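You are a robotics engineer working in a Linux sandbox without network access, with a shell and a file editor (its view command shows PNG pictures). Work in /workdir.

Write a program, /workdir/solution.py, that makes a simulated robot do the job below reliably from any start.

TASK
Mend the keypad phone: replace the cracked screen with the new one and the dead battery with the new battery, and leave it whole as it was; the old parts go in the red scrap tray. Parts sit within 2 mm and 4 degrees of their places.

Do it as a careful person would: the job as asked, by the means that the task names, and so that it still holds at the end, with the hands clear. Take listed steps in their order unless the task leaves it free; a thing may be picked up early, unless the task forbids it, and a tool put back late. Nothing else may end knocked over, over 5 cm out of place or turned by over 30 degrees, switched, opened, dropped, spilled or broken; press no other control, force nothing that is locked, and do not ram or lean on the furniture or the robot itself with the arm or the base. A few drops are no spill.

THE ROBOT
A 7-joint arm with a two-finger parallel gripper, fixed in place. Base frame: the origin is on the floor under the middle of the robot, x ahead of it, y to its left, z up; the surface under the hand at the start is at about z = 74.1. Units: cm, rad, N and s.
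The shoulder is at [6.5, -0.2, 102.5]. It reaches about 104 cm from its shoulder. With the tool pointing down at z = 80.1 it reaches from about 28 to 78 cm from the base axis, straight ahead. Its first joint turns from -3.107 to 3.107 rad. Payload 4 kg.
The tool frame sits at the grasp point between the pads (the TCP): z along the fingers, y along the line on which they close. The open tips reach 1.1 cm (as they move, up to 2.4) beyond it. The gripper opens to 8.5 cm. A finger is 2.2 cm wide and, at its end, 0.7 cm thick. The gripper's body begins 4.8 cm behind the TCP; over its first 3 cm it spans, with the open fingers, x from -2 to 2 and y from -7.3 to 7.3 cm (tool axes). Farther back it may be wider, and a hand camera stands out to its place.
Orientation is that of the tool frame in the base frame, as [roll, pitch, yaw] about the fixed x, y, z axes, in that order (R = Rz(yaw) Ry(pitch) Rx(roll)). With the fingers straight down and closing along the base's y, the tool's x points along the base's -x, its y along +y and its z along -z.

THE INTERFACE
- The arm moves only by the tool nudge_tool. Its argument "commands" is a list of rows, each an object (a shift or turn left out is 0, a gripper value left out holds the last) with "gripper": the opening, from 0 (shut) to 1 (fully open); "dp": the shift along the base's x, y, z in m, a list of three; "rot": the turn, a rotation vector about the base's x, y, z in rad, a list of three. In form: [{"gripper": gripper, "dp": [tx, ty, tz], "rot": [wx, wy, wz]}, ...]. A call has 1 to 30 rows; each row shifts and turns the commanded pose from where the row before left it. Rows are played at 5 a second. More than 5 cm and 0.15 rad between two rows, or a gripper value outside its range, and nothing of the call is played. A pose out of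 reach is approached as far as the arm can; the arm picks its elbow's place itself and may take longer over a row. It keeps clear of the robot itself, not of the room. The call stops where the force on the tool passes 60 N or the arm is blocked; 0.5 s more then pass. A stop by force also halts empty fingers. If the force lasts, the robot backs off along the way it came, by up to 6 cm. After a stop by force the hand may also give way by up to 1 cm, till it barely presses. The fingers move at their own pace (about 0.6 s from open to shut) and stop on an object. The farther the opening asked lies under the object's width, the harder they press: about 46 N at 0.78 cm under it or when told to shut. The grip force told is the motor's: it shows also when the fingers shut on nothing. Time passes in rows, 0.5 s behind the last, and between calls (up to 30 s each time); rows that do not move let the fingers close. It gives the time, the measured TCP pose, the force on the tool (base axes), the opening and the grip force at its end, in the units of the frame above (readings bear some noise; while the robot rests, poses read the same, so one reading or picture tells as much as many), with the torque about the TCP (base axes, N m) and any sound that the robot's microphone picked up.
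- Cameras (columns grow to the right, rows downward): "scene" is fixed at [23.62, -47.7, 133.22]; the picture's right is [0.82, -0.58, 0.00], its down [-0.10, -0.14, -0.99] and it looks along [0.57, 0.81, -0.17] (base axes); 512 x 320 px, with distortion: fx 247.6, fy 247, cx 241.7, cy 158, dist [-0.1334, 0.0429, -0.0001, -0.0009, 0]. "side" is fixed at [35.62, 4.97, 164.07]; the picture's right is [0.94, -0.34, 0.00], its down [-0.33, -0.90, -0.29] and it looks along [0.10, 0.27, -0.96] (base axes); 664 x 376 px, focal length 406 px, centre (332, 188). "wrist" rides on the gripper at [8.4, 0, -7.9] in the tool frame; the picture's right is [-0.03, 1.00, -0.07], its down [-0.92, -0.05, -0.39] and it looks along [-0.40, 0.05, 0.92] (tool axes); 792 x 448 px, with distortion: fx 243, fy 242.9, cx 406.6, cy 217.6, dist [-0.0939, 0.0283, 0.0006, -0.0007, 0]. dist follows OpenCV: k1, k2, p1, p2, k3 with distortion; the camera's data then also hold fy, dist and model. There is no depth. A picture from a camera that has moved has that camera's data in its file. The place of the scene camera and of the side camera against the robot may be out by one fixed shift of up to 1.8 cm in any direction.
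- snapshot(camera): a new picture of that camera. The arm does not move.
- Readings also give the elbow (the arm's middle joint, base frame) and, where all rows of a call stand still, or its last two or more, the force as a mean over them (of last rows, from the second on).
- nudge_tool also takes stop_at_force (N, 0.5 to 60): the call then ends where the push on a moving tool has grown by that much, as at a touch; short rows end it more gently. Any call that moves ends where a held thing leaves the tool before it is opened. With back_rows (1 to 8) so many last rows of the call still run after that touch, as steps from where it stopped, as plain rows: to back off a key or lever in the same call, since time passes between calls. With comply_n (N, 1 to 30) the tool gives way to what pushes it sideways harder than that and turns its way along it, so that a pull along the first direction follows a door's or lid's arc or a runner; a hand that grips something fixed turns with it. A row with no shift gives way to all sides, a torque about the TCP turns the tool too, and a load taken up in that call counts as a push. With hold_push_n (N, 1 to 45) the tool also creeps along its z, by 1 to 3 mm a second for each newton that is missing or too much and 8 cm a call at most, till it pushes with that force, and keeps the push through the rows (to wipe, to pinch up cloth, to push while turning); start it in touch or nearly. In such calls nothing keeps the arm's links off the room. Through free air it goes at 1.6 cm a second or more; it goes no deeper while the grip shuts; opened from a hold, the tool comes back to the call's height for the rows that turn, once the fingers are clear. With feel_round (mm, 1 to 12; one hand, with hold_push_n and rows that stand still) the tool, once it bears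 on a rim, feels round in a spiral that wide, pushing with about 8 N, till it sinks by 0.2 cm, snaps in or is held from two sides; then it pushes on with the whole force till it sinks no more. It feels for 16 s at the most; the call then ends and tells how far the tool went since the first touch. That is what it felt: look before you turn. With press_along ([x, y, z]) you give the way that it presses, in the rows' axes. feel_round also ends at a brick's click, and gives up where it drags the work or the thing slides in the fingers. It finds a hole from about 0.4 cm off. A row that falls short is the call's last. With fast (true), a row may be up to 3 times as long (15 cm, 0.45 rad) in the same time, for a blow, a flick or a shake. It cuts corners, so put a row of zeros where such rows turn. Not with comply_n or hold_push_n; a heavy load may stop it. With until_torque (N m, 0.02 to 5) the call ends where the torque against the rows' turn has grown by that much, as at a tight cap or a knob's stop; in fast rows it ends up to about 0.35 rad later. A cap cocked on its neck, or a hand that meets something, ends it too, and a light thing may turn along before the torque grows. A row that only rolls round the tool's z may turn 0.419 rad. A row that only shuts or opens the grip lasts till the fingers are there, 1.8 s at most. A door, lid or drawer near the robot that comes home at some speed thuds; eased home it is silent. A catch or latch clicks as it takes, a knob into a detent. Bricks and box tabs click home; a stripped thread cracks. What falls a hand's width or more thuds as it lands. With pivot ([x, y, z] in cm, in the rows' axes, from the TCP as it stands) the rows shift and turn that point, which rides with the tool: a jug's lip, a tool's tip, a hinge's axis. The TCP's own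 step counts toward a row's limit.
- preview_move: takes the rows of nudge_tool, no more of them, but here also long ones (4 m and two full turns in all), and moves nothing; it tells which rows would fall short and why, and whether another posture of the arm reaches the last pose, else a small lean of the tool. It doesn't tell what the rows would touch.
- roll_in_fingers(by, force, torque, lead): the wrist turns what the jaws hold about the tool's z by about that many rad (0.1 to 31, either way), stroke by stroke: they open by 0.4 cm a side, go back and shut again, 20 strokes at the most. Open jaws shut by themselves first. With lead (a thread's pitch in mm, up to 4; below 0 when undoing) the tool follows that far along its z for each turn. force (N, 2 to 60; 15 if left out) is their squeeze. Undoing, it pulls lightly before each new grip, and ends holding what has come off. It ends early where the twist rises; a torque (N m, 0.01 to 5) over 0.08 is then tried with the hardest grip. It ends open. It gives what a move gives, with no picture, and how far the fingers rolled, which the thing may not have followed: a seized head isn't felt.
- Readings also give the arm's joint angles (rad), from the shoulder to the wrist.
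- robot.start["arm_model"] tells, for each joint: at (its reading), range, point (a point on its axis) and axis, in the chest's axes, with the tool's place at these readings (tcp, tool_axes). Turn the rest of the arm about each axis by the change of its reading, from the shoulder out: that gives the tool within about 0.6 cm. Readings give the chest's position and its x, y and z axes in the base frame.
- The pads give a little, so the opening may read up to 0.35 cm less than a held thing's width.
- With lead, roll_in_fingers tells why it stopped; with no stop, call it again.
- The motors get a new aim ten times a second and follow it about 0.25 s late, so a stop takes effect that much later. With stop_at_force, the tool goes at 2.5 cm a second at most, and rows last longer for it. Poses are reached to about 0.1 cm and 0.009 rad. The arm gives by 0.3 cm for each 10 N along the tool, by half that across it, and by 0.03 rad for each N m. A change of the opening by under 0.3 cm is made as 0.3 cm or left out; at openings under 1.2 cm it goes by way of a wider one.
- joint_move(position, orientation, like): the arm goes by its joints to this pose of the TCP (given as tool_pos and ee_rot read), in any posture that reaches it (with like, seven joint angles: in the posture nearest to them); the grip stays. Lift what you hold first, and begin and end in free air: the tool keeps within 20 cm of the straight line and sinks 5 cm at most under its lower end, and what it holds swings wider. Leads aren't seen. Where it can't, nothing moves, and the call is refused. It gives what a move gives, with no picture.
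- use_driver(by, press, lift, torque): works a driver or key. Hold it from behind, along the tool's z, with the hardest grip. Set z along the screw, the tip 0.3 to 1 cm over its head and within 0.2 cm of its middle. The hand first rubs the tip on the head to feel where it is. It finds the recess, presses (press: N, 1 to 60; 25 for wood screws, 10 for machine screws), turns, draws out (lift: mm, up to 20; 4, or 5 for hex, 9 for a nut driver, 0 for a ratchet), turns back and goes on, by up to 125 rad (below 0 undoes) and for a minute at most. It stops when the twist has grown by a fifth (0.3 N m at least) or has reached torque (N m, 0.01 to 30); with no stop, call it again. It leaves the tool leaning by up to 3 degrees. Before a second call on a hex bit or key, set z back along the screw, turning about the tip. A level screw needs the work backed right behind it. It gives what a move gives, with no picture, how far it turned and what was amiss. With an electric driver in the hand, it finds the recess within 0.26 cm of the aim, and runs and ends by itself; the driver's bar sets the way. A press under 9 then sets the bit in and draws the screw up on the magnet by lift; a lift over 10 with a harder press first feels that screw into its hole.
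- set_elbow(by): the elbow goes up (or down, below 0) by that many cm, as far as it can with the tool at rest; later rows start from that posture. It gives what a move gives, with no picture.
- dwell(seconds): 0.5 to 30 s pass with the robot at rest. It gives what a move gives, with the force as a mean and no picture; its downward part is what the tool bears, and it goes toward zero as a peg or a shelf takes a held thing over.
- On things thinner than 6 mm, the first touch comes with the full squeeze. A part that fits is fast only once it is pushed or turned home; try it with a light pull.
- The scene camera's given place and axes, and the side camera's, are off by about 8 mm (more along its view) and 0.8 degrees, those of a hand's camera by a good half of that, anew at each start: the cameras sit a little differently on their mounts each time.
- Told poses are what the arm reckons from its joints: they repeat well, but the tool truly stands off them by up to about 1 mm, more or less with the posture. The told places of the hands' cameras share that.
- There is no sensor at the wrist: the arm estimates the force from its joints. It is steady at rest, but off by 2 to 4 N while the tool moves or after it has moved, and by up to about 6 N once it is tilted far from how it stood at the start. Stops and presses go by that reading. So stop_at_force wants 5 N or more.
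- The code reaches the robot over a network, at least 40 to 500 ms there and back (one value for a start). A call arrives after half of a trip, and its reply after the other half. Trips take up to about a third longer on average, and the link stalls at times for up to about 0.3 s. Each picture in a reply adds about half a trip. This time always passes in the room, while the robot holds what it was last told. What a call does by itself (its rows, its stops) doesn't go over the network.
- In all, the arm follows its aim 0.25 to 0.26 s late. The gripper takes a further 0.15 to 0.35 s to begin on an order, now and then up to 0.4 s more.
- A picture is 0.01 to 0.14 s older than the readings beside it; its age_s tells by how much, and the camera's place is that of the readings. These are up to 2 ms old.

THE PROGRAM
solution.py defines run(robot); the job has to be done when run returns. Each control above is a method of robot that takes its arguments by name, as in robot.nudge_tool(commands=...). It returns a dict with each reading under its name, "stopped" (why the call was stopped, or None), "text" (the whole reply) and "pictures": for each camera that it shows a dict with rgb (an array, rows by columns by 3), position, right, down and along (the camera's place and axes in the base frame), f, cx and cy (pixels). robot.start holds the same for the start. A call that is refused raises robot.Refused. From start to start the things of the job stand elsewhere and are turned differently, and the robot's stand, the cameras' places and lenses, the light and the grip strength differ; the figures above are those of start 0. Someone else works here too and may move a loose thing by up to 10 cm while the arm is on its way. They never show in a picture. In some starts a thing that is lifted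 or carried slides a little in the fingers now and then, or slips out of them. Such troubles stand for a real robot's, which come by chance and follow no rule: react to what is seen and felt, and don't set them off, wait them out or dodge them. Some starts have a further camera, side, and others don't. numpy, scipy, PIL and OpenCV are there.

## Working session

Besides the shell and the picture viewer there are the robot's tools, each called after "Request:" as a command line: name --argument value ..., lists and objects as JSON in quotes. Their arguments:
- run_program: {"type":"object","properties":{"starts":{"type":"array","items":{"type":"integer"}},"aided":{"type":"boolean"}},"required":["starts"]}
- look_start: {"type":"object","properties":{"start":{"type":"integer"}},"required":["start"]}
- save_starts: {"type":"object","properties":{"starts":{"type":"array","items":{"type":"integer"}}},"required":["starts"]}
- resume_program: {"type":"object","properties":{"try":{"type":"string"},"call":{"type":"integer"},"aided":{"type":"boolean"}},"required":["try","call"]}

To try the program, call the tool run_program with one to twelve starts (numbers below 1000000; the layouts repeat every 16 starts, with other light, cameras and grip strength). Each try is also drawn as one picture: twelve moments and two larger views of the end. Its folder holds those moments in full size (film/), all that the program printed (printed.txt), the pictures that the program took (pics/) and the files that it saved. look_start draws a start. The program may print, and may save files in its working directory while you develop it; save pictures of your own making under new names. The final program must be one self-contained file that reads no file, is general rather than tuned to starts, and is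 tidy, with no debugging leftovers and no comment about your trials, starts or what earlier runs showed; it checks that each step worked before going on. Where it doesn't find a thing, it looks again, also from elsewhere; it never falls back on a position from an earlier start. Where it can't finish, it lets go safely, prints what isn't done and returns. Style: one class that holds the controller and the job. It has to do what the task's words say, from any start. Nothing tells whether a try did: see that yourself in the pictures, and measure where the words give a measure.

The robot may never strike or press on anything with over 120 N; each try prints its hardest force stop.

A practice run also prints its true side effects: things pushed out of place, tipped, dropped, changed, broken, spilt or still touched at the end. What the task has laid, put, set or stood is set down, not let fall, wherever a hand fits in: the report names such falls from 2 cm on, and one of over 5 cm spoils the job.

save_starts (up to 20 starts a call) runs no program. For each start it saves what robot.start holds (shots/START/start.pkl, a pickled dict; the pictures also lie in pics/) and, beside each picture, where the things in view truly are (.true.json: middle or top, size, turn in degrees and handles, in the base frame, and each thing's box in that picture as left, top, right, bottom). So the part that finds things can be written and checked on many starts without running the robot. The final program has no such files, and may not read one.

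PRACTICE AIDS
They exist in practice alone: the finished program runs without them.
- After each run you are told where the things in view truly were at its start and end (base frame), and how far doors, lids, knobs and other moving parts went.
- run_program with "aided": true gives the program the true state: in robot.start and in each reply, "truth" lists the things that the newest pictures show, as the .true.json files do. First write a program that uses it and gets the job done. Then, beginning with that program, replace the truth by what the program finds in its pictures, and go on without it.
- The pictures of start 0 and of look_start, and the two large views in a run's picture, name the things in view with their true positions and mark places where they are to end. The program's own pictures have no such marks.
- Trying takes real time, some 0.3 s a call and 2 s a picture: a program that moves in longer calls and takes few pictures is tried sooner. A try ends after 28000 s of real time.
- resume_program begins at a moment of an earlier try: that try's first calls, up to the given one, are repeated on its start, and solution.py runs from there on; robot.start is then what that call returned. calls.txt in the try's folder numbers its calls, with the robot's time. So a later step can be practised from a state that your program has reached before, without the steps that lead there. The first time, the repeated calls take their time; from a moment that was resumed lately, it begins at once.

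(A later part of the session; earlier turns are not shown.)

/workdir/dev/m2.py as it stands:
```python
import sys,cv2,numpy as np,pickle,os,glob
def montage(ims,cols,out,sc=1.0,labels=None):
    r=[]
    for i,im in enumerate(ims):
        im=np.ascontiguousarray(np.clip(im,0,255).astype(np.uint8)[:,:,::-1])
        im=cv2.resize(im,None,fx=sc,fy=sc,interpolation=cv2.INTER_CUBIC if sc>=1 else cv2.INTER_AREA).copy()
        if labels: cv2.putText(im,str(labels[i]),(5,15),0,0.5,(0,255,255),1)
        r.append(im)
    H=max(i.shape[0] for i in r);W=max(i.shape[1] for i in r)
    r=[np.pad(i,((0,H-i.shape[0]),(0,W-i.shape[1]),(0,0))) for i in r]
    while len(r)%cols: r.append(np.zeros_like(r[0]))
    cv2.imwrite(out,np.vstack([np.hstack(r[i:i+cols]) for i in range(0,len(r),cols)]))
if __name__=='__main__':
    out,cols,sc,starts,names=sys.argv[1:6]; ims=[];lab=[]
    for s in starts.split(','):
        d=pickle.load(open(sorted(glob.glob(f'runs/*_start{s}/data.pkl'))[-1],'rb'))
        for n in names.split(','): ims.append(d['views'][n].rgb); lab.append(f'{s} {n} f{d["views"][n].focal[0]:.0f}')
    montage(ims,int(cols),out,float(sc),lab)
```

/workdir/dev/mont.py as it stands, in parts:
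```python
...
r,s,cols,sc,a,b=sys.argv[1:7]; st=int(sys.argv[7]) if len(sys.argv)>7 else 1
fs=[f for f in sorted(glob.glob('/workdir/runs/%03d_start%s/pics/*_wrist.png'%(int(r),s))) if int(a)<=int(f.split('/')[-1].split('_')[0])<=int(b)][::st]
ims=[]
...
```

View /workdir/tmp/b.png

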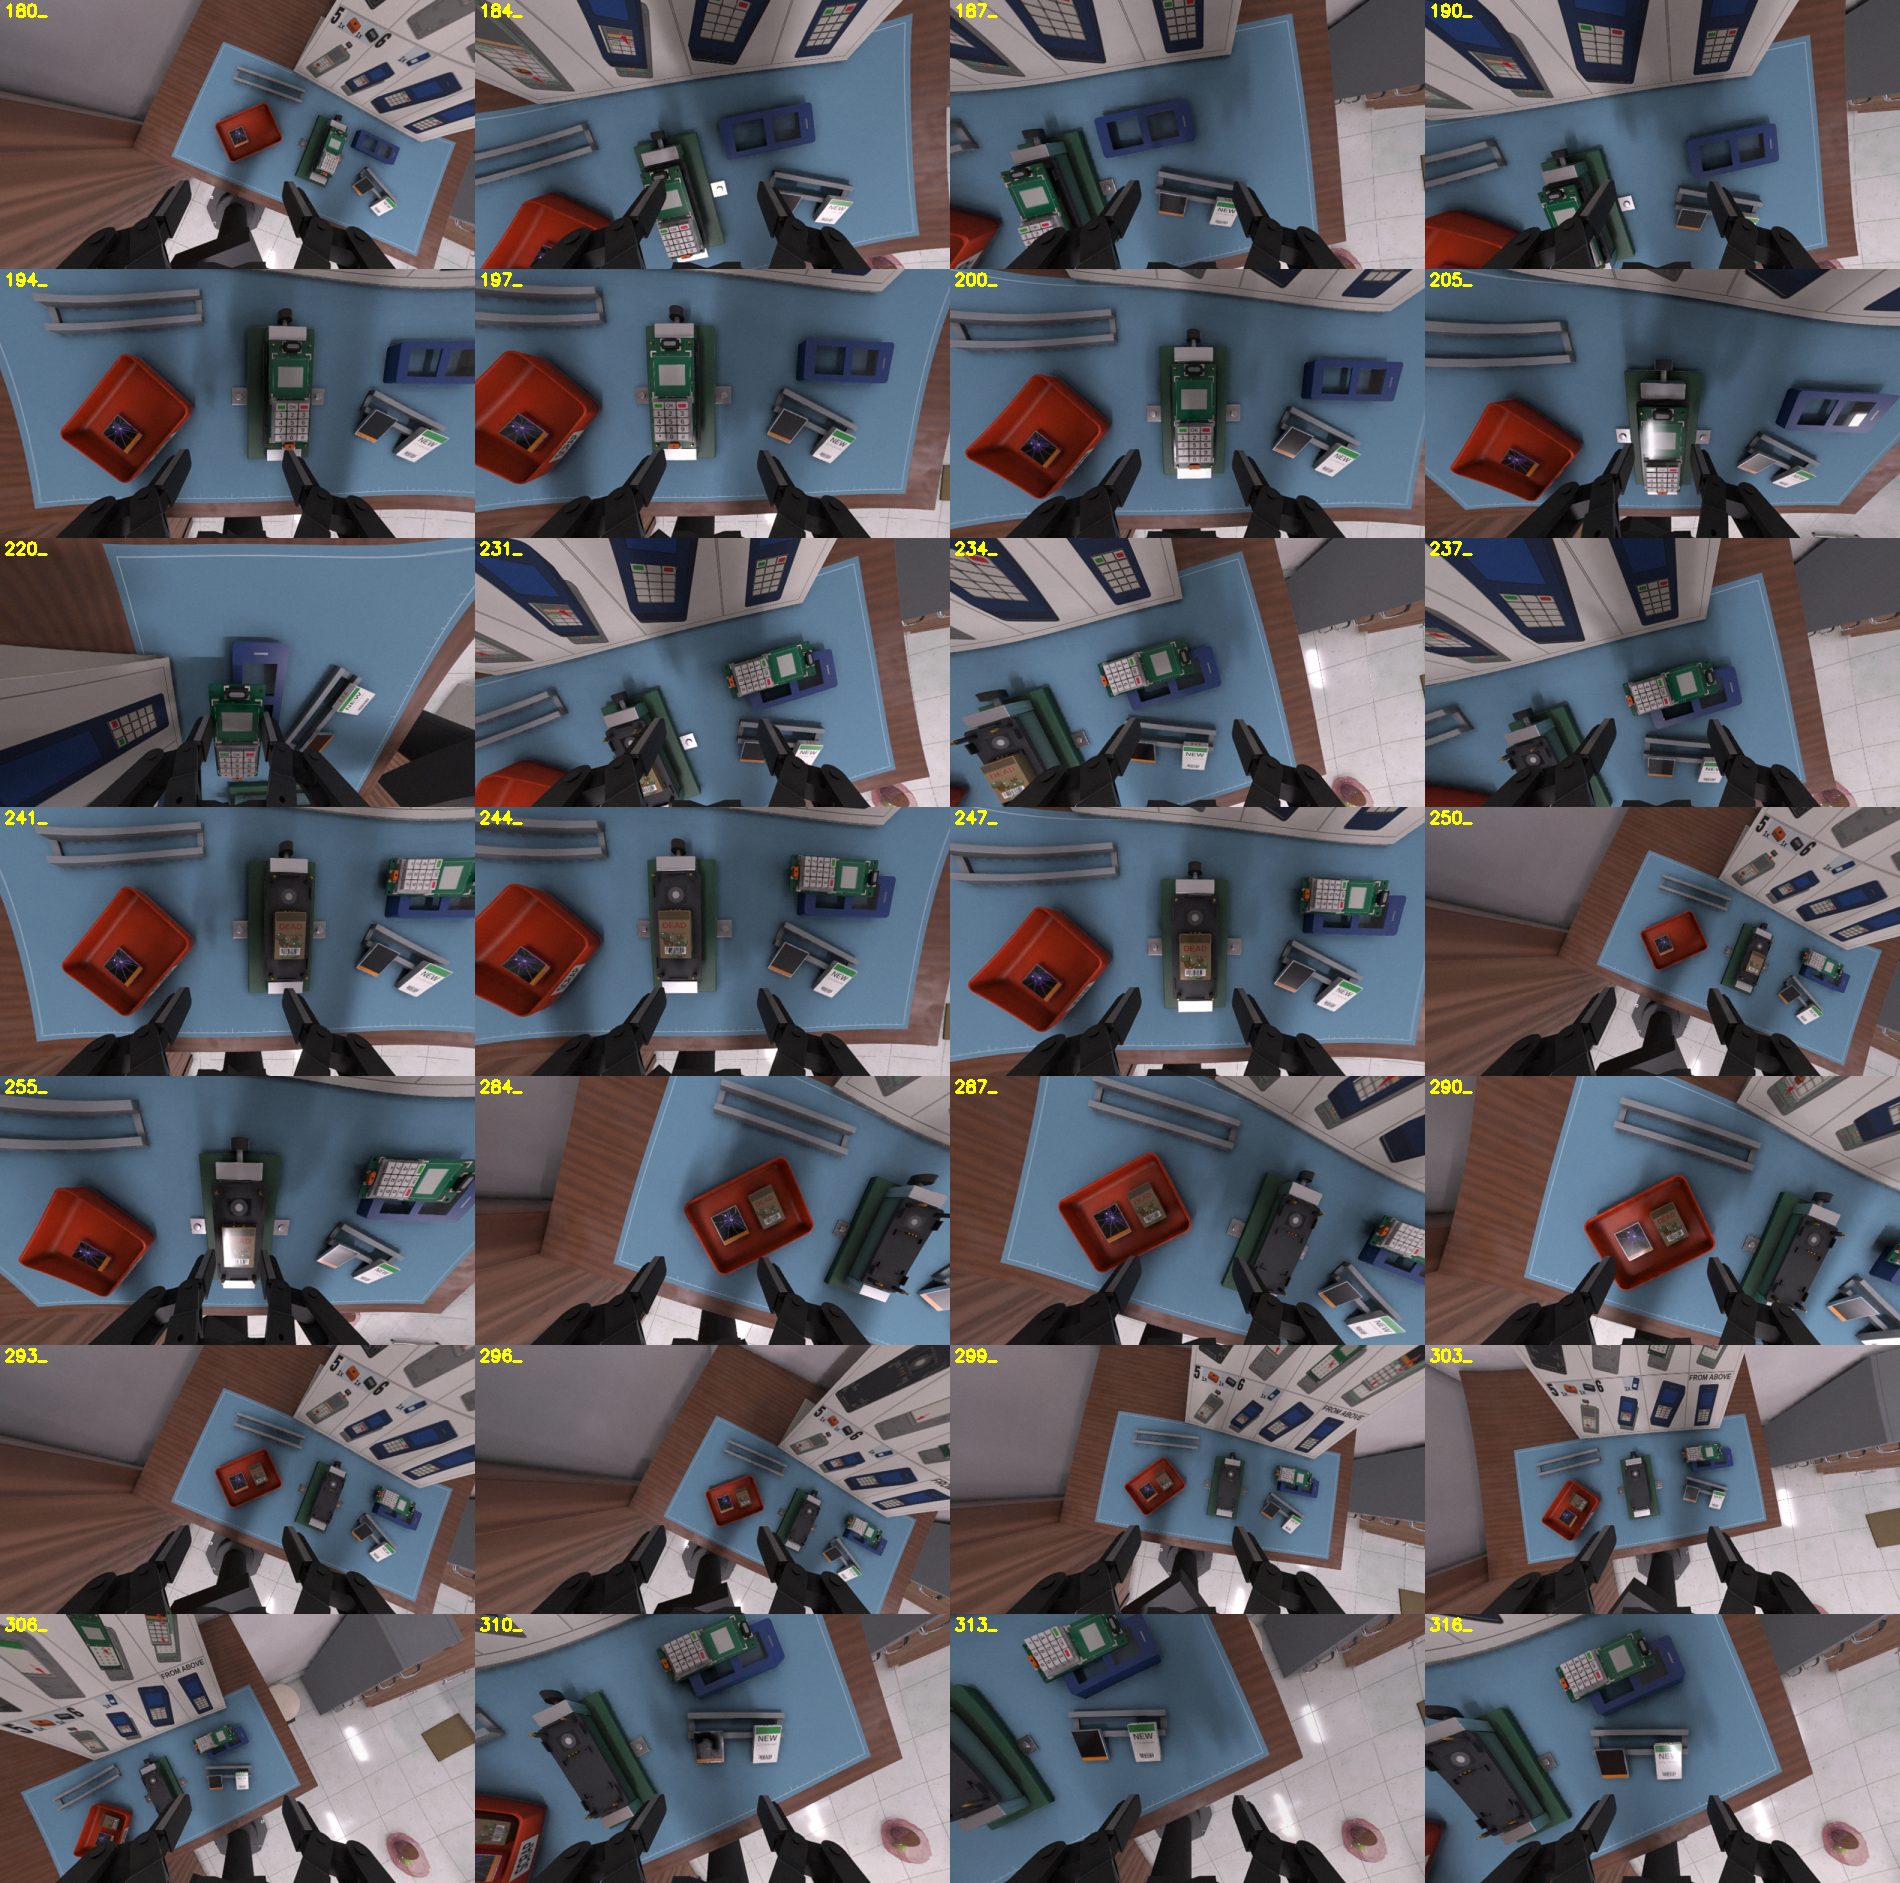

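View /workdir/tmp/a.png

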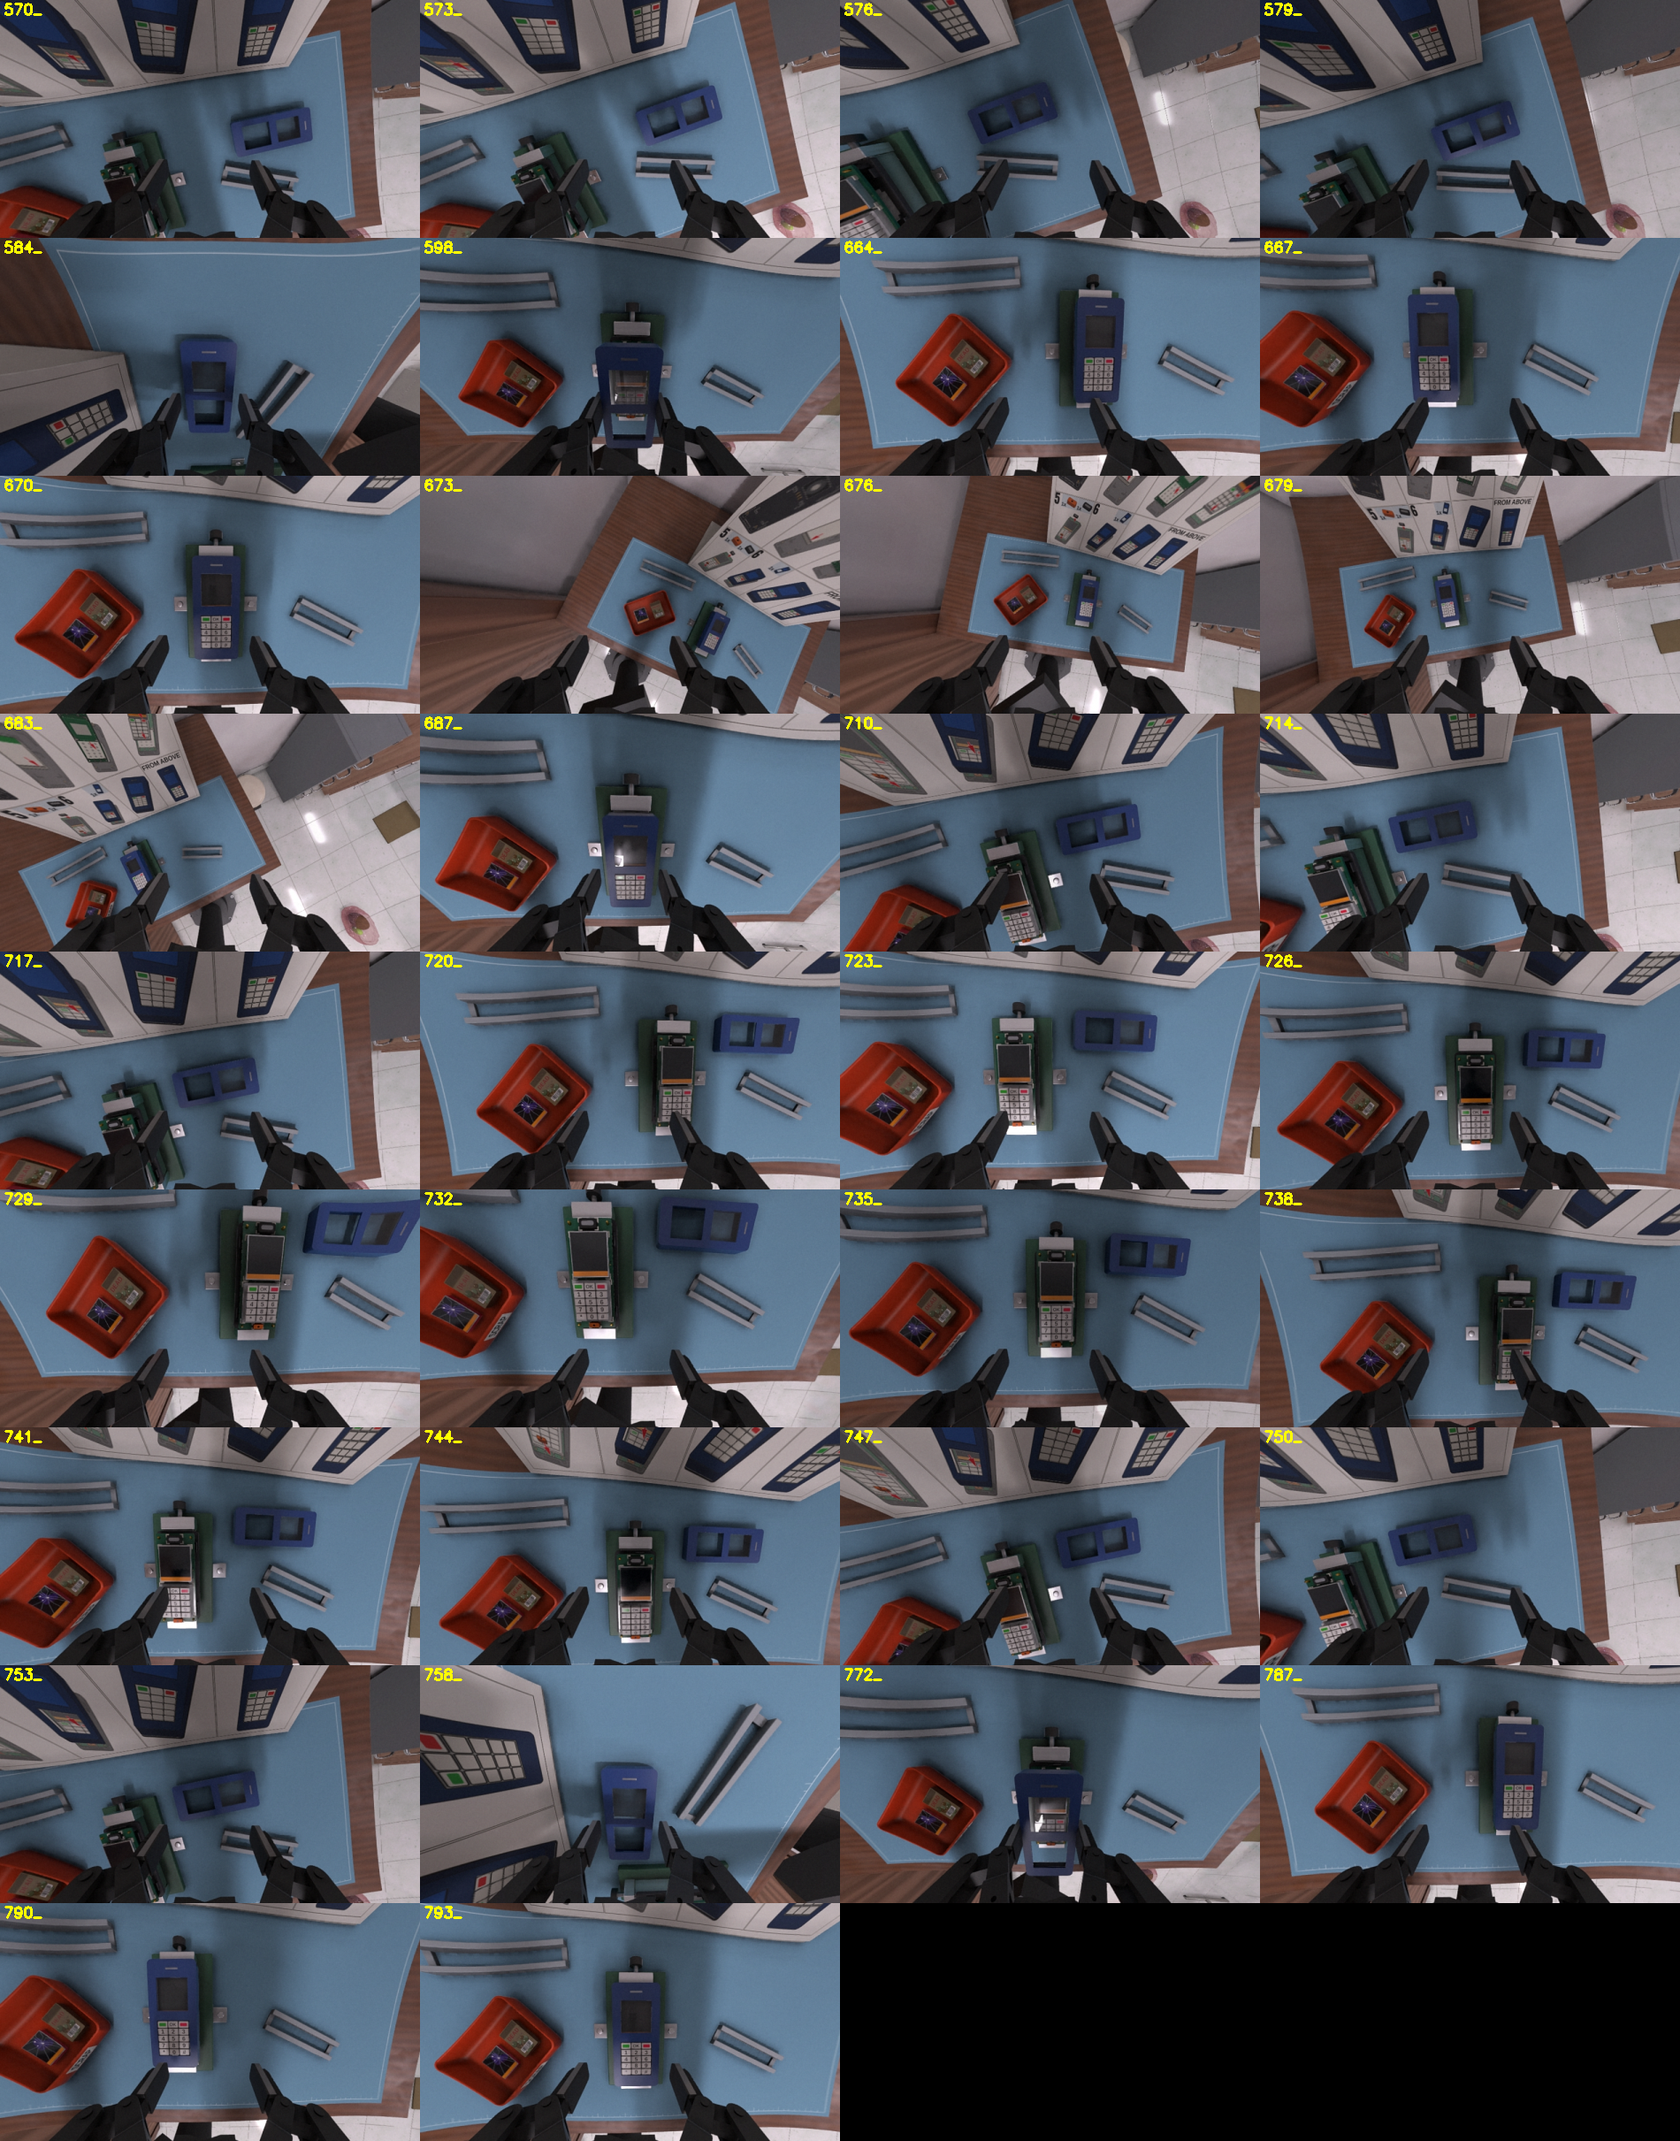

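```bash
cd /workdir/dev; cat ld.py; cat wrap.py; cat mk.py; cat ed.py; for s in 4012 4013 4014 4015 4017 4018 4019 4020 4021 4022 4023; do echo $s $(ls ../runs/057_start$s/pics/*_wrist.png | xargs -n1 basename | sed 's/_wrist.png//' | awk '$1>170 && $1<300' | tr '\n' ' '); done
```

```text
import sys,pickle,glob,cv2,numpy as np,importlib
sys.path.insert(0,'/workdir/dev')
from types import SimpleNamespace
from numpy.linalg import inv,norm
from scipy.spatial.transform import Rotation
import main
from m2 import montage
np.set_printoptions(precision=3, suppress=True, linewidth=220)
def six(T): return np.r_[T[:3,3],Rotation.from_matrix(T[:3,:3]).as_rotvec()]
def load(run):
    run=glob.glob('/workdir/runs/'+run)[-1]
    st=pickle.load(open(run+'/state.pkl','rb'))
    m=main.PhoneMender.__new__(main.PhoneMender)
    for k,v in st.items(): setattr(m,k,v)
    m.parts={}
    if m.phone is not None: m.list_parts()
    m.run=run
    return m
def view(m,n):
    v=pickle.load(open(m.run+'/v%03d.pkl'%n,'rb'))
    v.raw=cv2.imdecode(v.rgb,1); v.rgb=v.raw.astype(np.float32)*v.gains; v.n=n; v.smooth=cv2.GaussianBlur(v.rgb,(0,0),0.8)
    v.T={t['name']:t for t in v.truth or []}
    return v
def rect(m,v,pose,hx,hy,cell=0.02,z=0):
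    pts=m.apply(pose,m.grid(hx,hy,cell)+(0,0,z))
    return np.clip(m.sample(v.rgb,m.project(v,pts)),0,255).astype(np.uint8)[::-1]
def blank():
    m=main.PhoneMender.__new__(main.PhoneMender); m.camera_fix=np.eye(4); m.scale=1.0; m.shoulder=np.array([6,0,102.5]); m.mat_z=74.1; m.gains=np.ones(3,np.float32); return m
def overviews():
    out=[]
    for r in sorted(glob.glob('/workdir/runs/*')):
        try:
            if glob.glob(r+'/data.pkl'):
                d=pickle.load(open(r+'/data.pkl','rb')); v=d['views']['o']; v.raw=v.rgb; v.rgb=v.rgb.astype(np.float32); v.smooth=cv2.GaussianBlur(v.rgb,(0,0),0.8); T=d['truth']
                T={t['name']:t for t in T} if isinstance(T,list) else T
            elif glob.glob(r+'/v000.pkl'):
                v=view(SimpleNamespace(run=r),0); T=v.T
            else: continue
            out.append((r.split('/')[-1],v,T['front cover']))
        except KeyError as e: pass
    return out
import re
def inspections(pat,names='.*'):
    for r in sorted(glob.glob('/workdir/runs/'+pat)):
        if not glob.glob(r+'/state.pkl'): continue
        m=load(r.split('/')[-1])
        for l in open(r+'/log.txt'):
            g=re.search(r'inspect (%s) True views \[(.*?)\].*?(seat|out) \[(.*?)\]'%names,l)
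            if g and g[2]:
                part=m.parts[g[1]]; x=np.array(g[4].split(),float)
                yield r.split('/')[-1],m,part,[int(n) for n in g[2].split(',')],part.seat@m.pose(x[:3],x[3:]),g[3]

# ---------------------------------------------------------------- development wrapper
import pickle, time, traceback
np.set_printoptions(precision=2, suppress=True, linewidth=220)
def six(T): return None if T is None else np.r_[T[:3,3],Rotation.from_matrix(T[:3,:3]).as_rotvec()]
class Dev(PhoneMender):
    first={}; sc=[]; fits=[]; picks=0; np=0; nv=0; nc=-1; t=0; inject=None
    def __init__(s,robot,state=None):
        s.L=open('log.txt','w'); s.truth={}; s.ev=[]
        if state and 'wrist' not in (robot.start.get('pictures') or {}):
            robot.start['pictures']=robot.snapshot(camera='wrist')['pictures']; s.nc+=1
        super().__init__(robot)
        if state:
            vars(s).update(state); s.list_parts()
    def log(s,*a): print('%4d %4.0f'%(s.nc,s.t),*a,file=s.L,flush=True)
    def event(s,t): s.ev.append(t); s.log('EVENT',t)
    def read(s,o):
        s.nc+=1; s.t=o['time_s']; s.o=o; r=super().read(o)
        if o.get('heard'): s.log('heard',o['heard'],o['force'])
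        if o['stopped'] or 'out of reach' in o['text']:
            if 'left the tool' not in o['text']: s.event('stop@%d %s'%(s.nc,str(o['stopped'] or '        reach')[8:42]))
            elif s.held is not None: s.event('DROP@%d'%s.nc)
            s.log(o['stopped'],o['force'],six(inv(s.phone)@s.tool)[:3] if s.phone is not None else '',o['joint angles'],o['finger_gap'])
        return r
    def snapshot(s):
        s.move(s.aim); o=s.robot.snapshot(camera='wrist'); s.nc+=1
        for t in o.get('truth') or []: s.truth[t['name']]=t|{'n':s.nv}; s.first.setdefault(t['name'],t)
        p=o['pictures']['wrist']; v=s.make_view(p); v.n=s.nv
        w=SimpleNamespace(**vars(v)); w.smooth=None; w.rgb=cv2.imencode('.png',p['rgb'])[1]; w.gains=s.gains; w.truth=o.get('truth'); w.held=s.held; w.call=s.nc
        pickle.dump(w,open('v%03d.pkl'%s.nv,'wb')); s.nv+=1
        return v
    def state(s): return {k:getattr(s,k) for k in 'camera_fix scale mat_z mat_tint phone gains mount shoulder tray map'.split()}|{'poses':{n:p.pose for n,p in s.parts.items()}}
    def calibrate(s,*a):
        r=super().calibrate(*a); s.log('calibrate',r,'scale %.3f'%s.scale,six(s.camera_fix),six(s.phone),'f',a[1].focal[0])
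        if not r: s.event('calibration failed')
        return r
    def touch_cover(s):
        r=super().touch_cover(); s.log('touch_cover dz %.3f'%(r-1.73*s.scale-s.phone[2,3]),s.o['force']); return r
    def recognise(s,part,views,seed):
        r=super().recognise(part,views,seed); s.sc.append(r[0]); return r
    def inspect(s,part,guess):
        s.sc=[]; r=super().inspect(part,guess)
        t=s.truth.get({'cover':'front cover','board':'main board'}.get(part.name,part.name))
        seat=s.phone@s.pose(np.multiply(PARTS[part.name][1],s.scale))
        s.log('inspect',part.name,r,'views',[v.n for v in s.close_views],'first %.2f best %.2f'%(s.sc[0],max(s.sc)),*(['seat' if s.over_holder(part.pose[:3,3]) else 'out',np.array2string(six(inv(seat)@part.pose),precision=3),'h %.2f'%(part.pose[2,3]-s.mat_z),'moved',six(inv(guess)@part.pose)[:3]] if r else []),
              *(['true',s.apply(part.pose,UP*part.size[2]/2)-t['centre'],t['tilt']] if r and t and t['n']>=s.nv-3 else []))
        if not r and max(s.sc)>0: s.event('miss '+part.name)
        return r
    def pick(s,part,g):
        s.picks+=1; s.log('grasp',part.name,np.array(getattr(g,'option',0)),'cost %.1f'%getattr(g,'cost',0),six(g.pose@s.pose(turn=(-np.pi,0,0)))); n=len(s.missed_grasps)
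        r=super().pick(part,g); s.log('pick',part.name,r,'view',s.nv-1,'gap-w %.2f'%(s.gap-g.width),'ff',s.o['finger_force'],'lag %.2f'%s.lag(),s.o['force'])
        if not r: s.event(('pick failed ' if len(s.missed_grasps)>n else 'gone ')+part.name)
        return r
    def carry(s,part,g):
        s.log('carry',part.name,'to',six(inv(s.phone)@g))
        r=super().carry(part,g)
        if not r: s.event('carry failed '+part.name)
        return r
    def drag(s,part,goal):
        s.event('drag '+part.name); return super().drag(part,goal)
    def fit(s,*a,**k):
        r=super().fit(*a,**k); s.fits.append(r); return r
    def measure_held(s,part):
        s.fits=[]; h=s.held; r=super().measure_held(part); b=max(s.fits,key=lambda f:f[0]); f=s.fits[0]
        s.log('held',part.name,'view',s.nv-1,'first %.2f'%f[0],six(inv(s.tool@h)@f[1]),'best %.2f'%b[0],six(inv(s.tool@h)@b[1]))
        if s.held is not h: s.event('slid %s %s'%(part.name,six(inv(h)@s.held)[[0,2,4]].round(2)))
        return r
    def probe(s,*a):
        r=super().probe(*a); s.np+=1; s.log('  peck',six(inv(s.ins)@s.tool@s.held),s.o['force']); return r
    def settle(s,g):
        n=s.nc; r=super().settle(g); d=s.difference(g,s.tool)[0]
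        if norm(d)>0.12: s.event('unsettled@%d %s %d'%(s.nc,d,norm(s.force)))
        return r
    def looks_whole(s):
        r=super().looks_whole()
        if not r: s.event('NOT WHOLE')
        return r
    def insert(s,part):
        s.ins=part.seat; s.np=0; r=super().insert(part); s.log('insert',part.name)
        if s.np>1: s.event('pecks %s %d'%(part.name,s.np))
        return r
    def set_down(s,part,spot):
        r=super().set_down(part,spot); s.log('set_down',part.name,six(inv(spot)@s.tool@s.held),s.o['force']); return r
def place(d,**k):
    for n,p in k.items(): d.parts[n.replace('_',' ')].pose=d.phone@d.pose(p[:3],(0,0,p[3] if len(p)>3 else 0))
def tail(n=3000):
    print(''.join(l[:170]+'\n' for l in open('log.txt').read().split('MARK')[-1].split('\n'))[-n:])
def tr(d,*names):
    for n in names: print(n,{k:d.truth[n][k] for k in ('centre','yaw','tilt','n')})
def guarded(d,f):
    t=time.process_time()
    try: f()
    except Exception: print(traceback.format_exc()[-600:],file=d.L); print(traceback.format_exc()[-150:])
    for a,b in [(n,n) for n in ('front cover','main board','keypad','microphone','earpiece')]+[('new screen','cracked screen'),('new battery','dead battery')]:
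        p,q=d.truth.get(a),d.first.get(b)
        if p and q and f==d.mend and (a!='front cover' or p['n']>=d.nv-8) and (abs(np.subtract(p['centre'],q['centre'])).max()>0.15 or abs(p['yaw']-q['yaw'])>2.5 or p['tilt']>1): d.event('BAD %s %s %s %s'%(a,np.subtract(p['centre'],q['centre']),p['yaw']-q['yaw'],p['tilt']))
    pickle.dump(d.state(),open('state.pkl','wb')); d.L.close()
    print('cpu %.0f'%(time.process_time()-t),'picks',d.picks,'|'.join(d.ev)[:600])
def run(robot):
    d=Dev(robot); guarded(d,d.mend)
# usage: mk.py RUN < script  (script defines script(d))
import sys,base64,glob
s=open('/workdir/dev/main.py').read()+open('/workdir/dev/wrap.py').read()
if len(sys.argv)>1:
    st=open(glob.glob('/workdir/runs/%s/state.pkl'%sys.argv[1])[0],'rb').read()
    import zlib,pickle
    d=pickle.loads(st); d['map']=None; d['tray']=None
    s+='\nimport base64\nSTATE=pickle.loads(base64.b64decode(%r))\n'%base64.b64encode(pickle.dumps(d))+sys.stdin.read()+'\ndef run(robot):\n    d=Dev(robot,STATE); guarded(d,lambda: script(d))\n'
open('/workdir/solution.py','w').write(s)
P='/workdir/dev/main.py'
class Ed:
    def __init__(s,p=P): s.p=p; s.s=open(p).read()
    def rep(s,a,b):
        assert s.s.count(a)==1,(s.s.count(a),a); s.s=s.s.replace(a,b)
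    def method(s,name,text):
        import re
        a=s.s.index('    def %s('%name)
        m=re.compile(r'\n\n?(    def |    @|    # ---|def )').search(s.s,a+5)
        s.s=s.s[:a]+text.strip('\n')+s.s[m.start():] if text.strip() else s.s[:a]+s.s[m.start():].lstrip('\n')
    def save(s): open(s.p,'w').write(s.s)
4012 176 180 183 186 190 193 196 199 203 206 211 226 241 244 247 251 254 257 260 265 293 296 299
4013 172 175 178 182 185 188 192 195 198 201 207 216 228 231 234 237 240 244 247 251 280 284 287 290 293 296
4014 172 176 179 182 185 189 192 195 200 215 231 234 237 241 244 247 250 255 280 283 286 289 292 295 299
4015 171 174 177 181 184 187 190 194 197 202 217 233 236 239 243 246 249 252 257 281 284 287 290 293 296
4017 173 176 180 183 186 190 193 196 199 203 208 222 239 242 245 248 251 255 258 262 292 295 298
4018 171 174 178 181 184 188 191 194 197 203 217 228 231 235 238 241 244 247 252 280 283 286 289 293 296 299
4019 171 174 178 181 184 188 191 194 197 203 217 232 236 239 242 245 248 252 256 283 286 289 293 296 299
4020 172 175 179 182 185 189 192 195 198 204 218 234 238 241 244 247 250 254 258 284 287 290 294 297
4021 174 177 180 183 187 190 193 197 200 203 209 223 239 242 246 249 252 255 259 263 286 289 292 295 298
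4022 172 176 179 182 185 189 192 195 201 211 227 230 234 237 240 243 247 251 276 279 282 285 289 292 295 298
4023 172 175 178 182 185 188 192 195 198 201 207 221 237 241 244 247 250 253 257 261 290 293 296
```

```bash
cd /workdir/dev; cat > /tmp/m.py <<'E'
import cv2,numpy as np
L=[(4012,211),(4012,226),(4014,200),(4014,215),(4015,202),(4015,217),(4017,208),(4017,222),(4018,203),(4018,217),(4019,203),(4019,217),(4020,204),(4020,218),(4021,209),(4021,223),(4023,207),(4023,221),(4013,201),(4013,216)]
ims=[]
for s,n in L:
    im=cv2.resize(cv2.imread('/workdir/runs/057_start%d/pics/%03d_wrist.png'%(s,n)),None,fx=.6,fy=.6,interpolation=cv2.INTER_AREA)
    cv2.putText(im,'%d %d'%(s,n),(4,16),0,0.55,(0,255,255),2); ims.append(im)
cv2.imwrite('/workdir/tmp/a.png',np.vstack([np.hstack(ims[i:i+4]) for i in range(0,len(ims),4)]))
E
python /tmp/m.py; ls /workdir/runs | tail -60 | tr '\n' ' '; grep -l "miss cover\|gone" /workdir/runs/*/log.txt
```

```text
049_start166 049_start167 049_start168 049_start169 049_start170 049_start171 050_start155 050_start160 050_start166 051_start172 051_start173 051_start174 051_start175 051_start176 051_start177 051_start178 051_start179 051_start180 051_start181 051_start182 051_start183 052_start172 053_start172 054_start172 055_start2000 055_start2001 055_start2002 055_start2003 055_start2004 055_start2005 055_start2006 055_start2007 055_start2008 055_start2009 055_start2010 055_start2011 056_start3004 056_start3005 056_start3006 056_start3007 056_start3008 056_start3009 056_start3010 056_start3011 056_start3012 056_start3013 056_start3014 056_start3015 057_start4012 057_start4013 057_start4014 057_start4015 057_start4016 057_start4017 057_start4018 057_start4019 057_start4020 057_start4021 057_start4022 057_start4023 /workdir/runs/015_start59/log.txt
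/workdir/runs/033_start110/log.txt
/workdir/runs/037_start142/log.txt
/workdir/runs/042_start146/log.txt
/workdir/runs/043_start54/log.txt
/workdir/runs/044_start54/log.txt
/workdir/runs/048_start159/log.txt
/workdir/runs/049_start164/log.txt
/workdir/runs/049_start168/log.txt
/workdir/runs/052_start172/log.txt
/workdir/runs/053_start172/log.txt
/workdir/runs/054_start172/log.txt
/workdir/runs/056_start3007/log.txt
```

View /workdir/tmp/a.png

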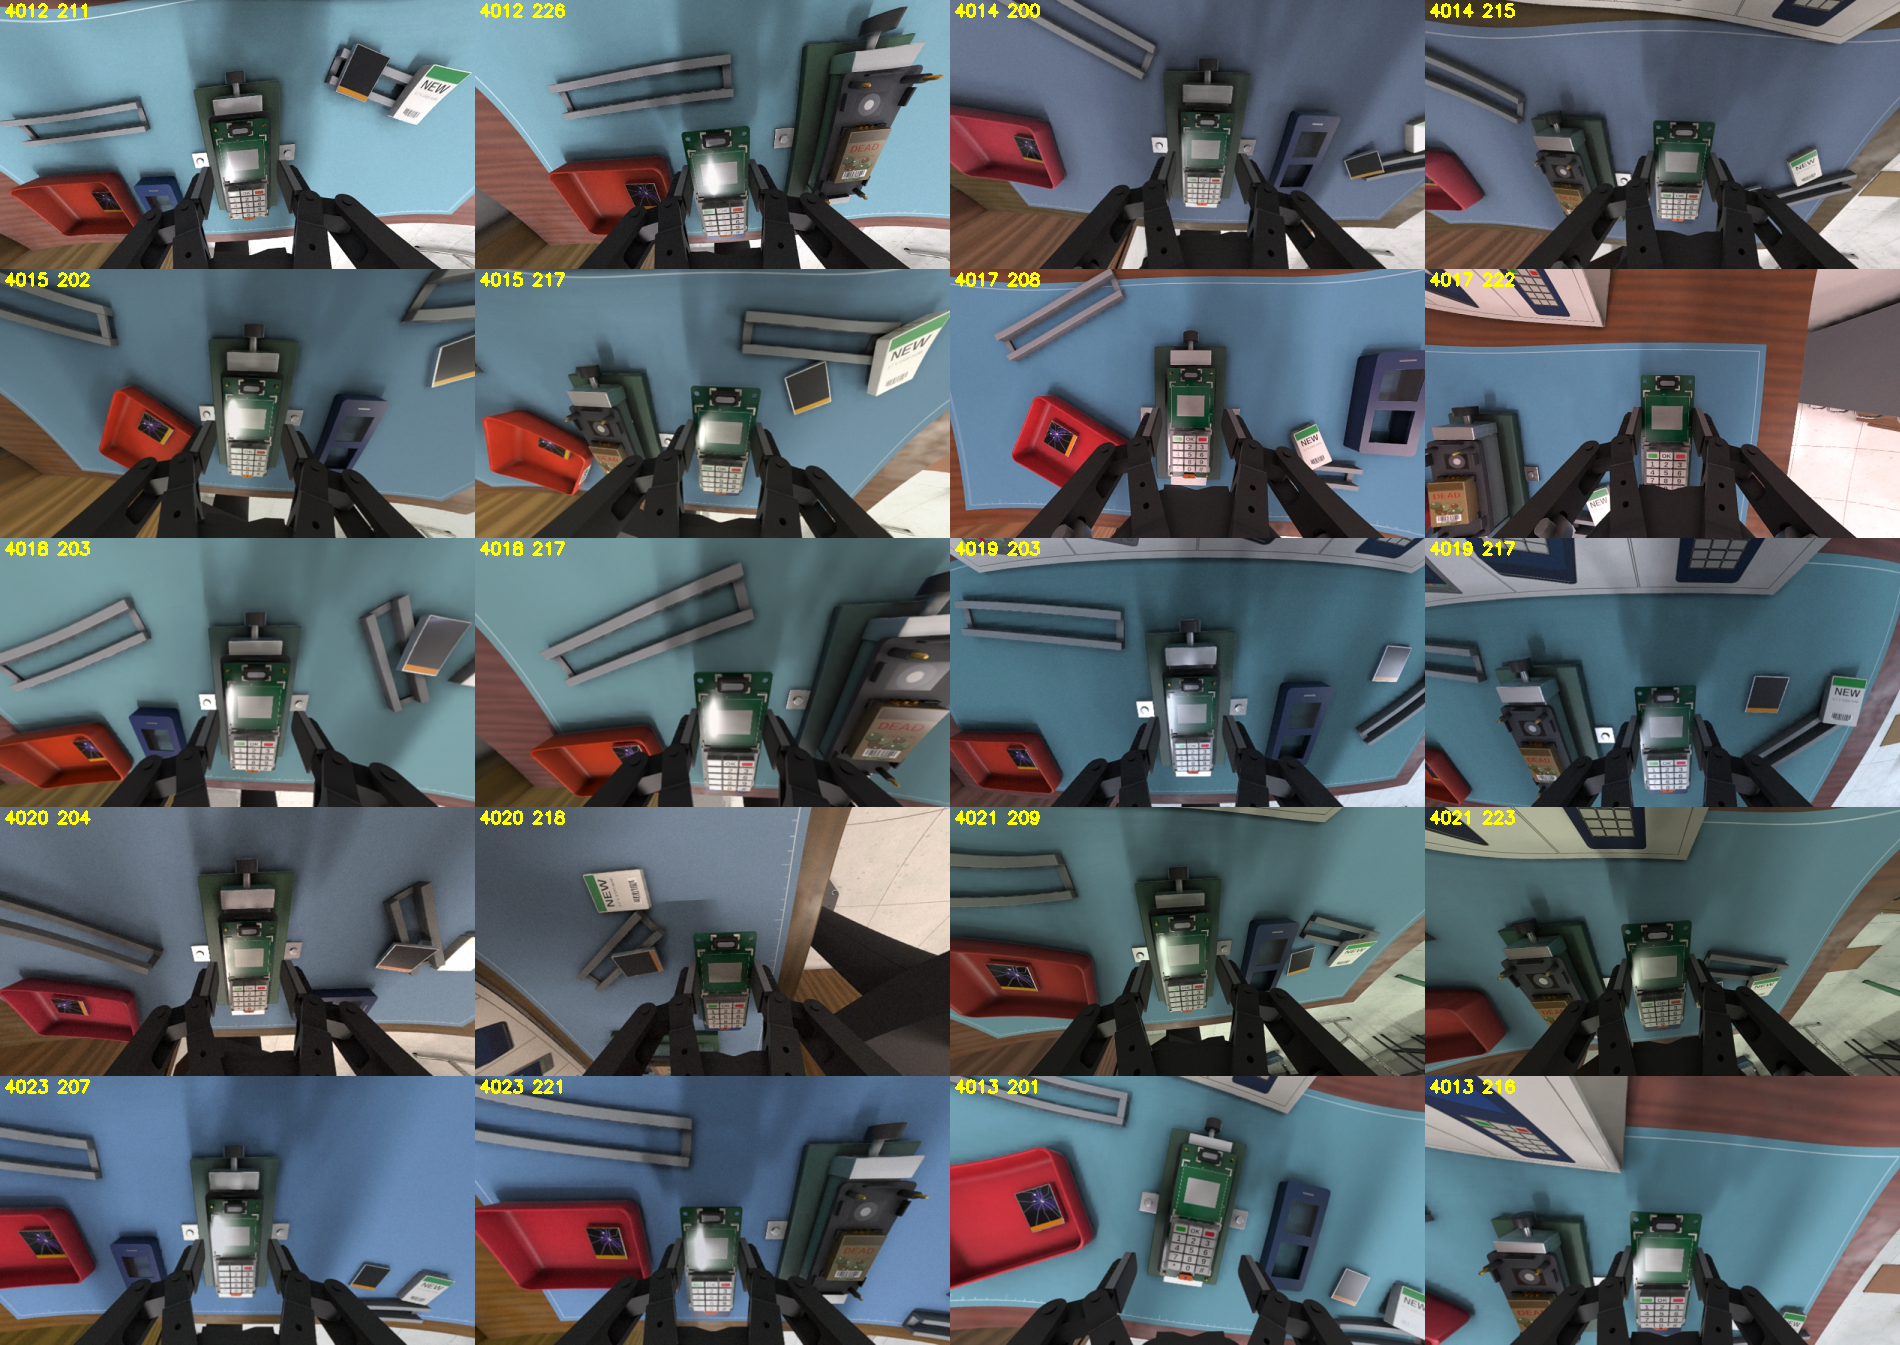

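```bash
cd /workdir/runs; for f in $(grep -l "carry failed board" */log.txt); do echo == $f; grep -A4 "carry failed board" $f | cut -c1-190 | head -12; tail -2 $(dirname $f)/printed.txt | cut -c1-300; done 2>/dev/null | tail -120
```

```text
== 015_start54/log.txt
 187   206 EVENT carry failed board
 201   220 inspect board False views [39, 40, 41] first 0.11 best 0.52
 201   220 EVENT miss board
 213   238 inspect board False views [39, 40, 41] first 0.43 best 0.52
 213   238 EVENT miss board
Stopped: the board is not to be found. Not done: lift the board out, scrap the dead battery, fit the new battery, refit the board, fit the new screen, close the cover.
cpu 48 picks 3 stop@187 in row 4: the held thing left the |carry failed board|miss board|miss board|miss board
== 051_start177/log.txt
 343  458 EVENT carry failed board
 357  473 inspect board True views [66, 67, 68] first 0.80 best 0.80 out [  8.052 -24.941  -2.519   0.      0.     -0.001] h 1.74 moved [-0.04  0.05 -2.14] true [ 0.01  0.03 -0.09] 0
 357  473 grasp board [0.  0.4 0. ] cost 9.3 [ 1.46 -0.    1.72  0.   -0.4   0.  ]
 370  490 pick board True view 69 gap-w -0.04 ff 53.2 lag 0.09 [-1.2, -0.8, 0.3]
 370  490 carry board to [0.   0.   0.84 0.   0.   0.  ]
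The phone is mended and the old parts are in the scrap tray.
cpu 58 picks 9 DROP@343|carry failed board
```

```bash
cd /workdir/runs; grep -h "set_down board" 04[89]*/log.txt 05*/log.txt | cut -c1-140 | tail -50; ls 056_start3007 | head -5; ls -d */v000.pkl | wc -l
```

```text
 194  204 set_down board [-0.01  0.01 -0.    0.    0.    0.  ] [-1.1, -2.0, 2.1]
 199  258 set_down board [ 0.01  0.02 -0.   -0.01  0.   -0.  ] [-0.2, -2.1, 1.4]
 194  241 set_down board [-0.   -0.05 -0.02 -0.   -0.    0.  ] [-1.0, -1.2, 0.9]
 200  203 set_down board [-0.01 -0.07  0.01  0.    0.    0.  ] [-0.7, 0.1, 1.6]
 200  234 set_down board [ 0.02  0.02 -0.04  0.    0.   -0.  ] [-0.1, 1.4, 3.4]
 191  245 set_down board [-0.01  0.03 -0.03 -0.01  0.    0.  ] [-0.5, 0.7, 2.4]
 200  310 set_down board [-0.03 -0.04 -0.   -0.    0.   -0.  ] [-0.2, 1.7, 2.5]
 189  213 set_down board [ 0.03  0.01 -0.01  0.    0.    0.  ] [-0.6, 0.2, -1.0]
 197  255 set_down board [-0.   -0.01 -0.06 -0.    0.   -0.  ] [0.2, 0.5, -0.2]
 197  211 set_down board [ 0.03 -0.   -0.01 -0.    0.   -0.  ] [-0.7, 0.6, 3.1]
 200  239 set_down board [-0.01  0.05 -0.03  0.    0.    0.  ] [-0.7, -1.4, 1.9]
 195  243 set_down board [-0.04  0.02  0.01  0.    0.   -0.01] [-1.1, 1.3, 2.7]
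 200  258 set_down board [ 0.01  0.02  0.01 -0.    0.    0.  ] [0.6, -1.1, 1.3]
 224  334 set_down board [-0.04  0.03 -0.01  0.    0.    0.  ] [-0.9, -1.8, 0.4]
 195  205 set_down board [-0.03 -0.08  0.   -0.    0.    0.  ] [-1.2, 0.2, 3.4]
 192  209 set_down board [-0.06 -0.07 -0.02 -0.    0.    0.  ] [-0.4, 0.5, -0.3]
 201  224 set_down board [ 0.02 -0.07 -0.05  0.   -0.    0.  ] [-0.2, -1.1, 0.8]
 192  255 set_down board [ 0.04 -0.07 -0.02  0.    0.    0.  ] [0.1, -0.8, 1.5]
 197  218 set_down board [-0.07 -0.    0.    0.    0.   -0.  ] [-0.9, 1.1, 0.9]
 199  251 set_down board [-0.04 -0.01  0.03  0.    0.    0.  ] [-2.5, -0.4, 3.0]
 190  206 set_down board [-0.01  0.03  0.05 -0.    0.    0.  ] [0.1, -1.2, 1.6]
 191  250 set_down board [-0.03  0.03 -0.02  0.   -0.   -0.  ] [1.0, -1.8, 2.4]
 199  223 set_down board [-0.05 -0.08 -0.01  0.01  0.    0.  ] [-2.0, 0.5, 0.7]
 190  241 set_down board [ 0.02 -0.04  0.01  0.    0.   -0.  ] [-0.8, 1.0, 2.0]
 196  235 set_down board [ 0.07 -0.    0.01  0.    0.    0.  ] [-0.6, -0.6, 3.0]
 199  258 set_down board [ 0.02  0.   -0.01  0.   -0.   -0.  ] [-0.4, 0.0, 1.0]
 199  219 set_down board [-0.   -0.01 -0.01 -0.   -0.   -0.  ] [-0.9, -0.5, 2.3]
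 194  203 set_down board [-0.03  0.02  0.02 -0.    0.    0.  ] [-1.5, -0.5, 0.7]
 198  210 set_down board [-0.02  0.    0.01  0.   -0.   -0.  ] [0.2, 1.0, 2.1]
 196  238 set_down board [ 0.04 -0.03 -0.04 -0.   -0.    0.  ] [1.1, 0.8, -0.5]
 195  236 set_down board [ 0.02 -0.01  0.    0.    0.   -0.  ] [-0.9, -0.1, 2.4]
 199  265 set_down board [ 0.08  0.03  0.04 -0.   -0.    0.  ] [-0.2, -0.8, 1.5]
 194  248 set_down board [-0.02  0.03  0.03 -0.    0.   -0.  ] [0.1, 0.2, 4.2]
 194  212 set_down board [-0.07 -0.01  0.02 -0.    0.    0.  ] [-0.9, -0.4, -0.8]
 228  258 set_down board [-0.01 -0.02 -0.02  0.    0.   -0.  ] [-0.5, 0.3, 2.6]
 201  208 set_down board [-0.05  0.   -0.02  0.   -0.   -0.  ] [-0.6, -0.6, -0.7]
 185  204 set_down board [ 0.06 -0.01 -0.   -0.    0.   -0.  ] [-1.0, -1.3, 2.2]
 196  245 set_down board [-0.01 -0.06  0.01  0.    0.    0.  ] [-0.3, 2.8, 3.9]
 189  246 set_down board [ 0.01 -0.02  0.02 -0.    0.    0.  ] [0.1, -0.6, 1.2]
 188  218 set_down board [-0.02 -0.04 -0.05 -0.    0.   -0.01] [0.9, 0.4, 3.6]
 191  266 set_down board [0.03 0.01 0.04 0.   0.   0.  ] [-1.0, -1.7, 2.7]
 196  239 set_down board [ 0.06 -0.03 -0.01  0.    0.   -0.  ] [-1.9, -1.1, 0.2]
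 199  248 set_down board [ 0.02  0.02  0.01  0.   -0.   -0.  ] [0.9, 0.2, 0.6]
 201  243 set_down board [-0.03 -0.01  0.03  0.    0.    0.01] [1.9, 0.6, 3.0]
 190  250 set_down board [ 0.04  0.03 -0.    0.   -0.    0.  ] [-0.2, 1.1, -0.2]
 198  237 set_down board [ 0.08 -0.01 -0.    0.   -0.    0.  ] [-0.5, -1.3, 3.7]
 198  221 set_down board [-0.01 -0.   -0.04  0.    0.   -0.  ] [0.7, -1.3, 1.5]
 194  219 set_down board [-0.01 -0.03  0.05  0.   -0.    0.  ] [-0.8, -0.4, 2.6]
 199  207 set_down board [-0.03 -0.02  0.    0.   -0.    0.  ] [0.0, 0.4, 1.5]
 193  224 set_down board [ 0.03 -0.11  0.    0.    0.    0.  ] [1.0, 0.3, 1.6]
calls.txt
film
film.png
log.txt
pics
159
```

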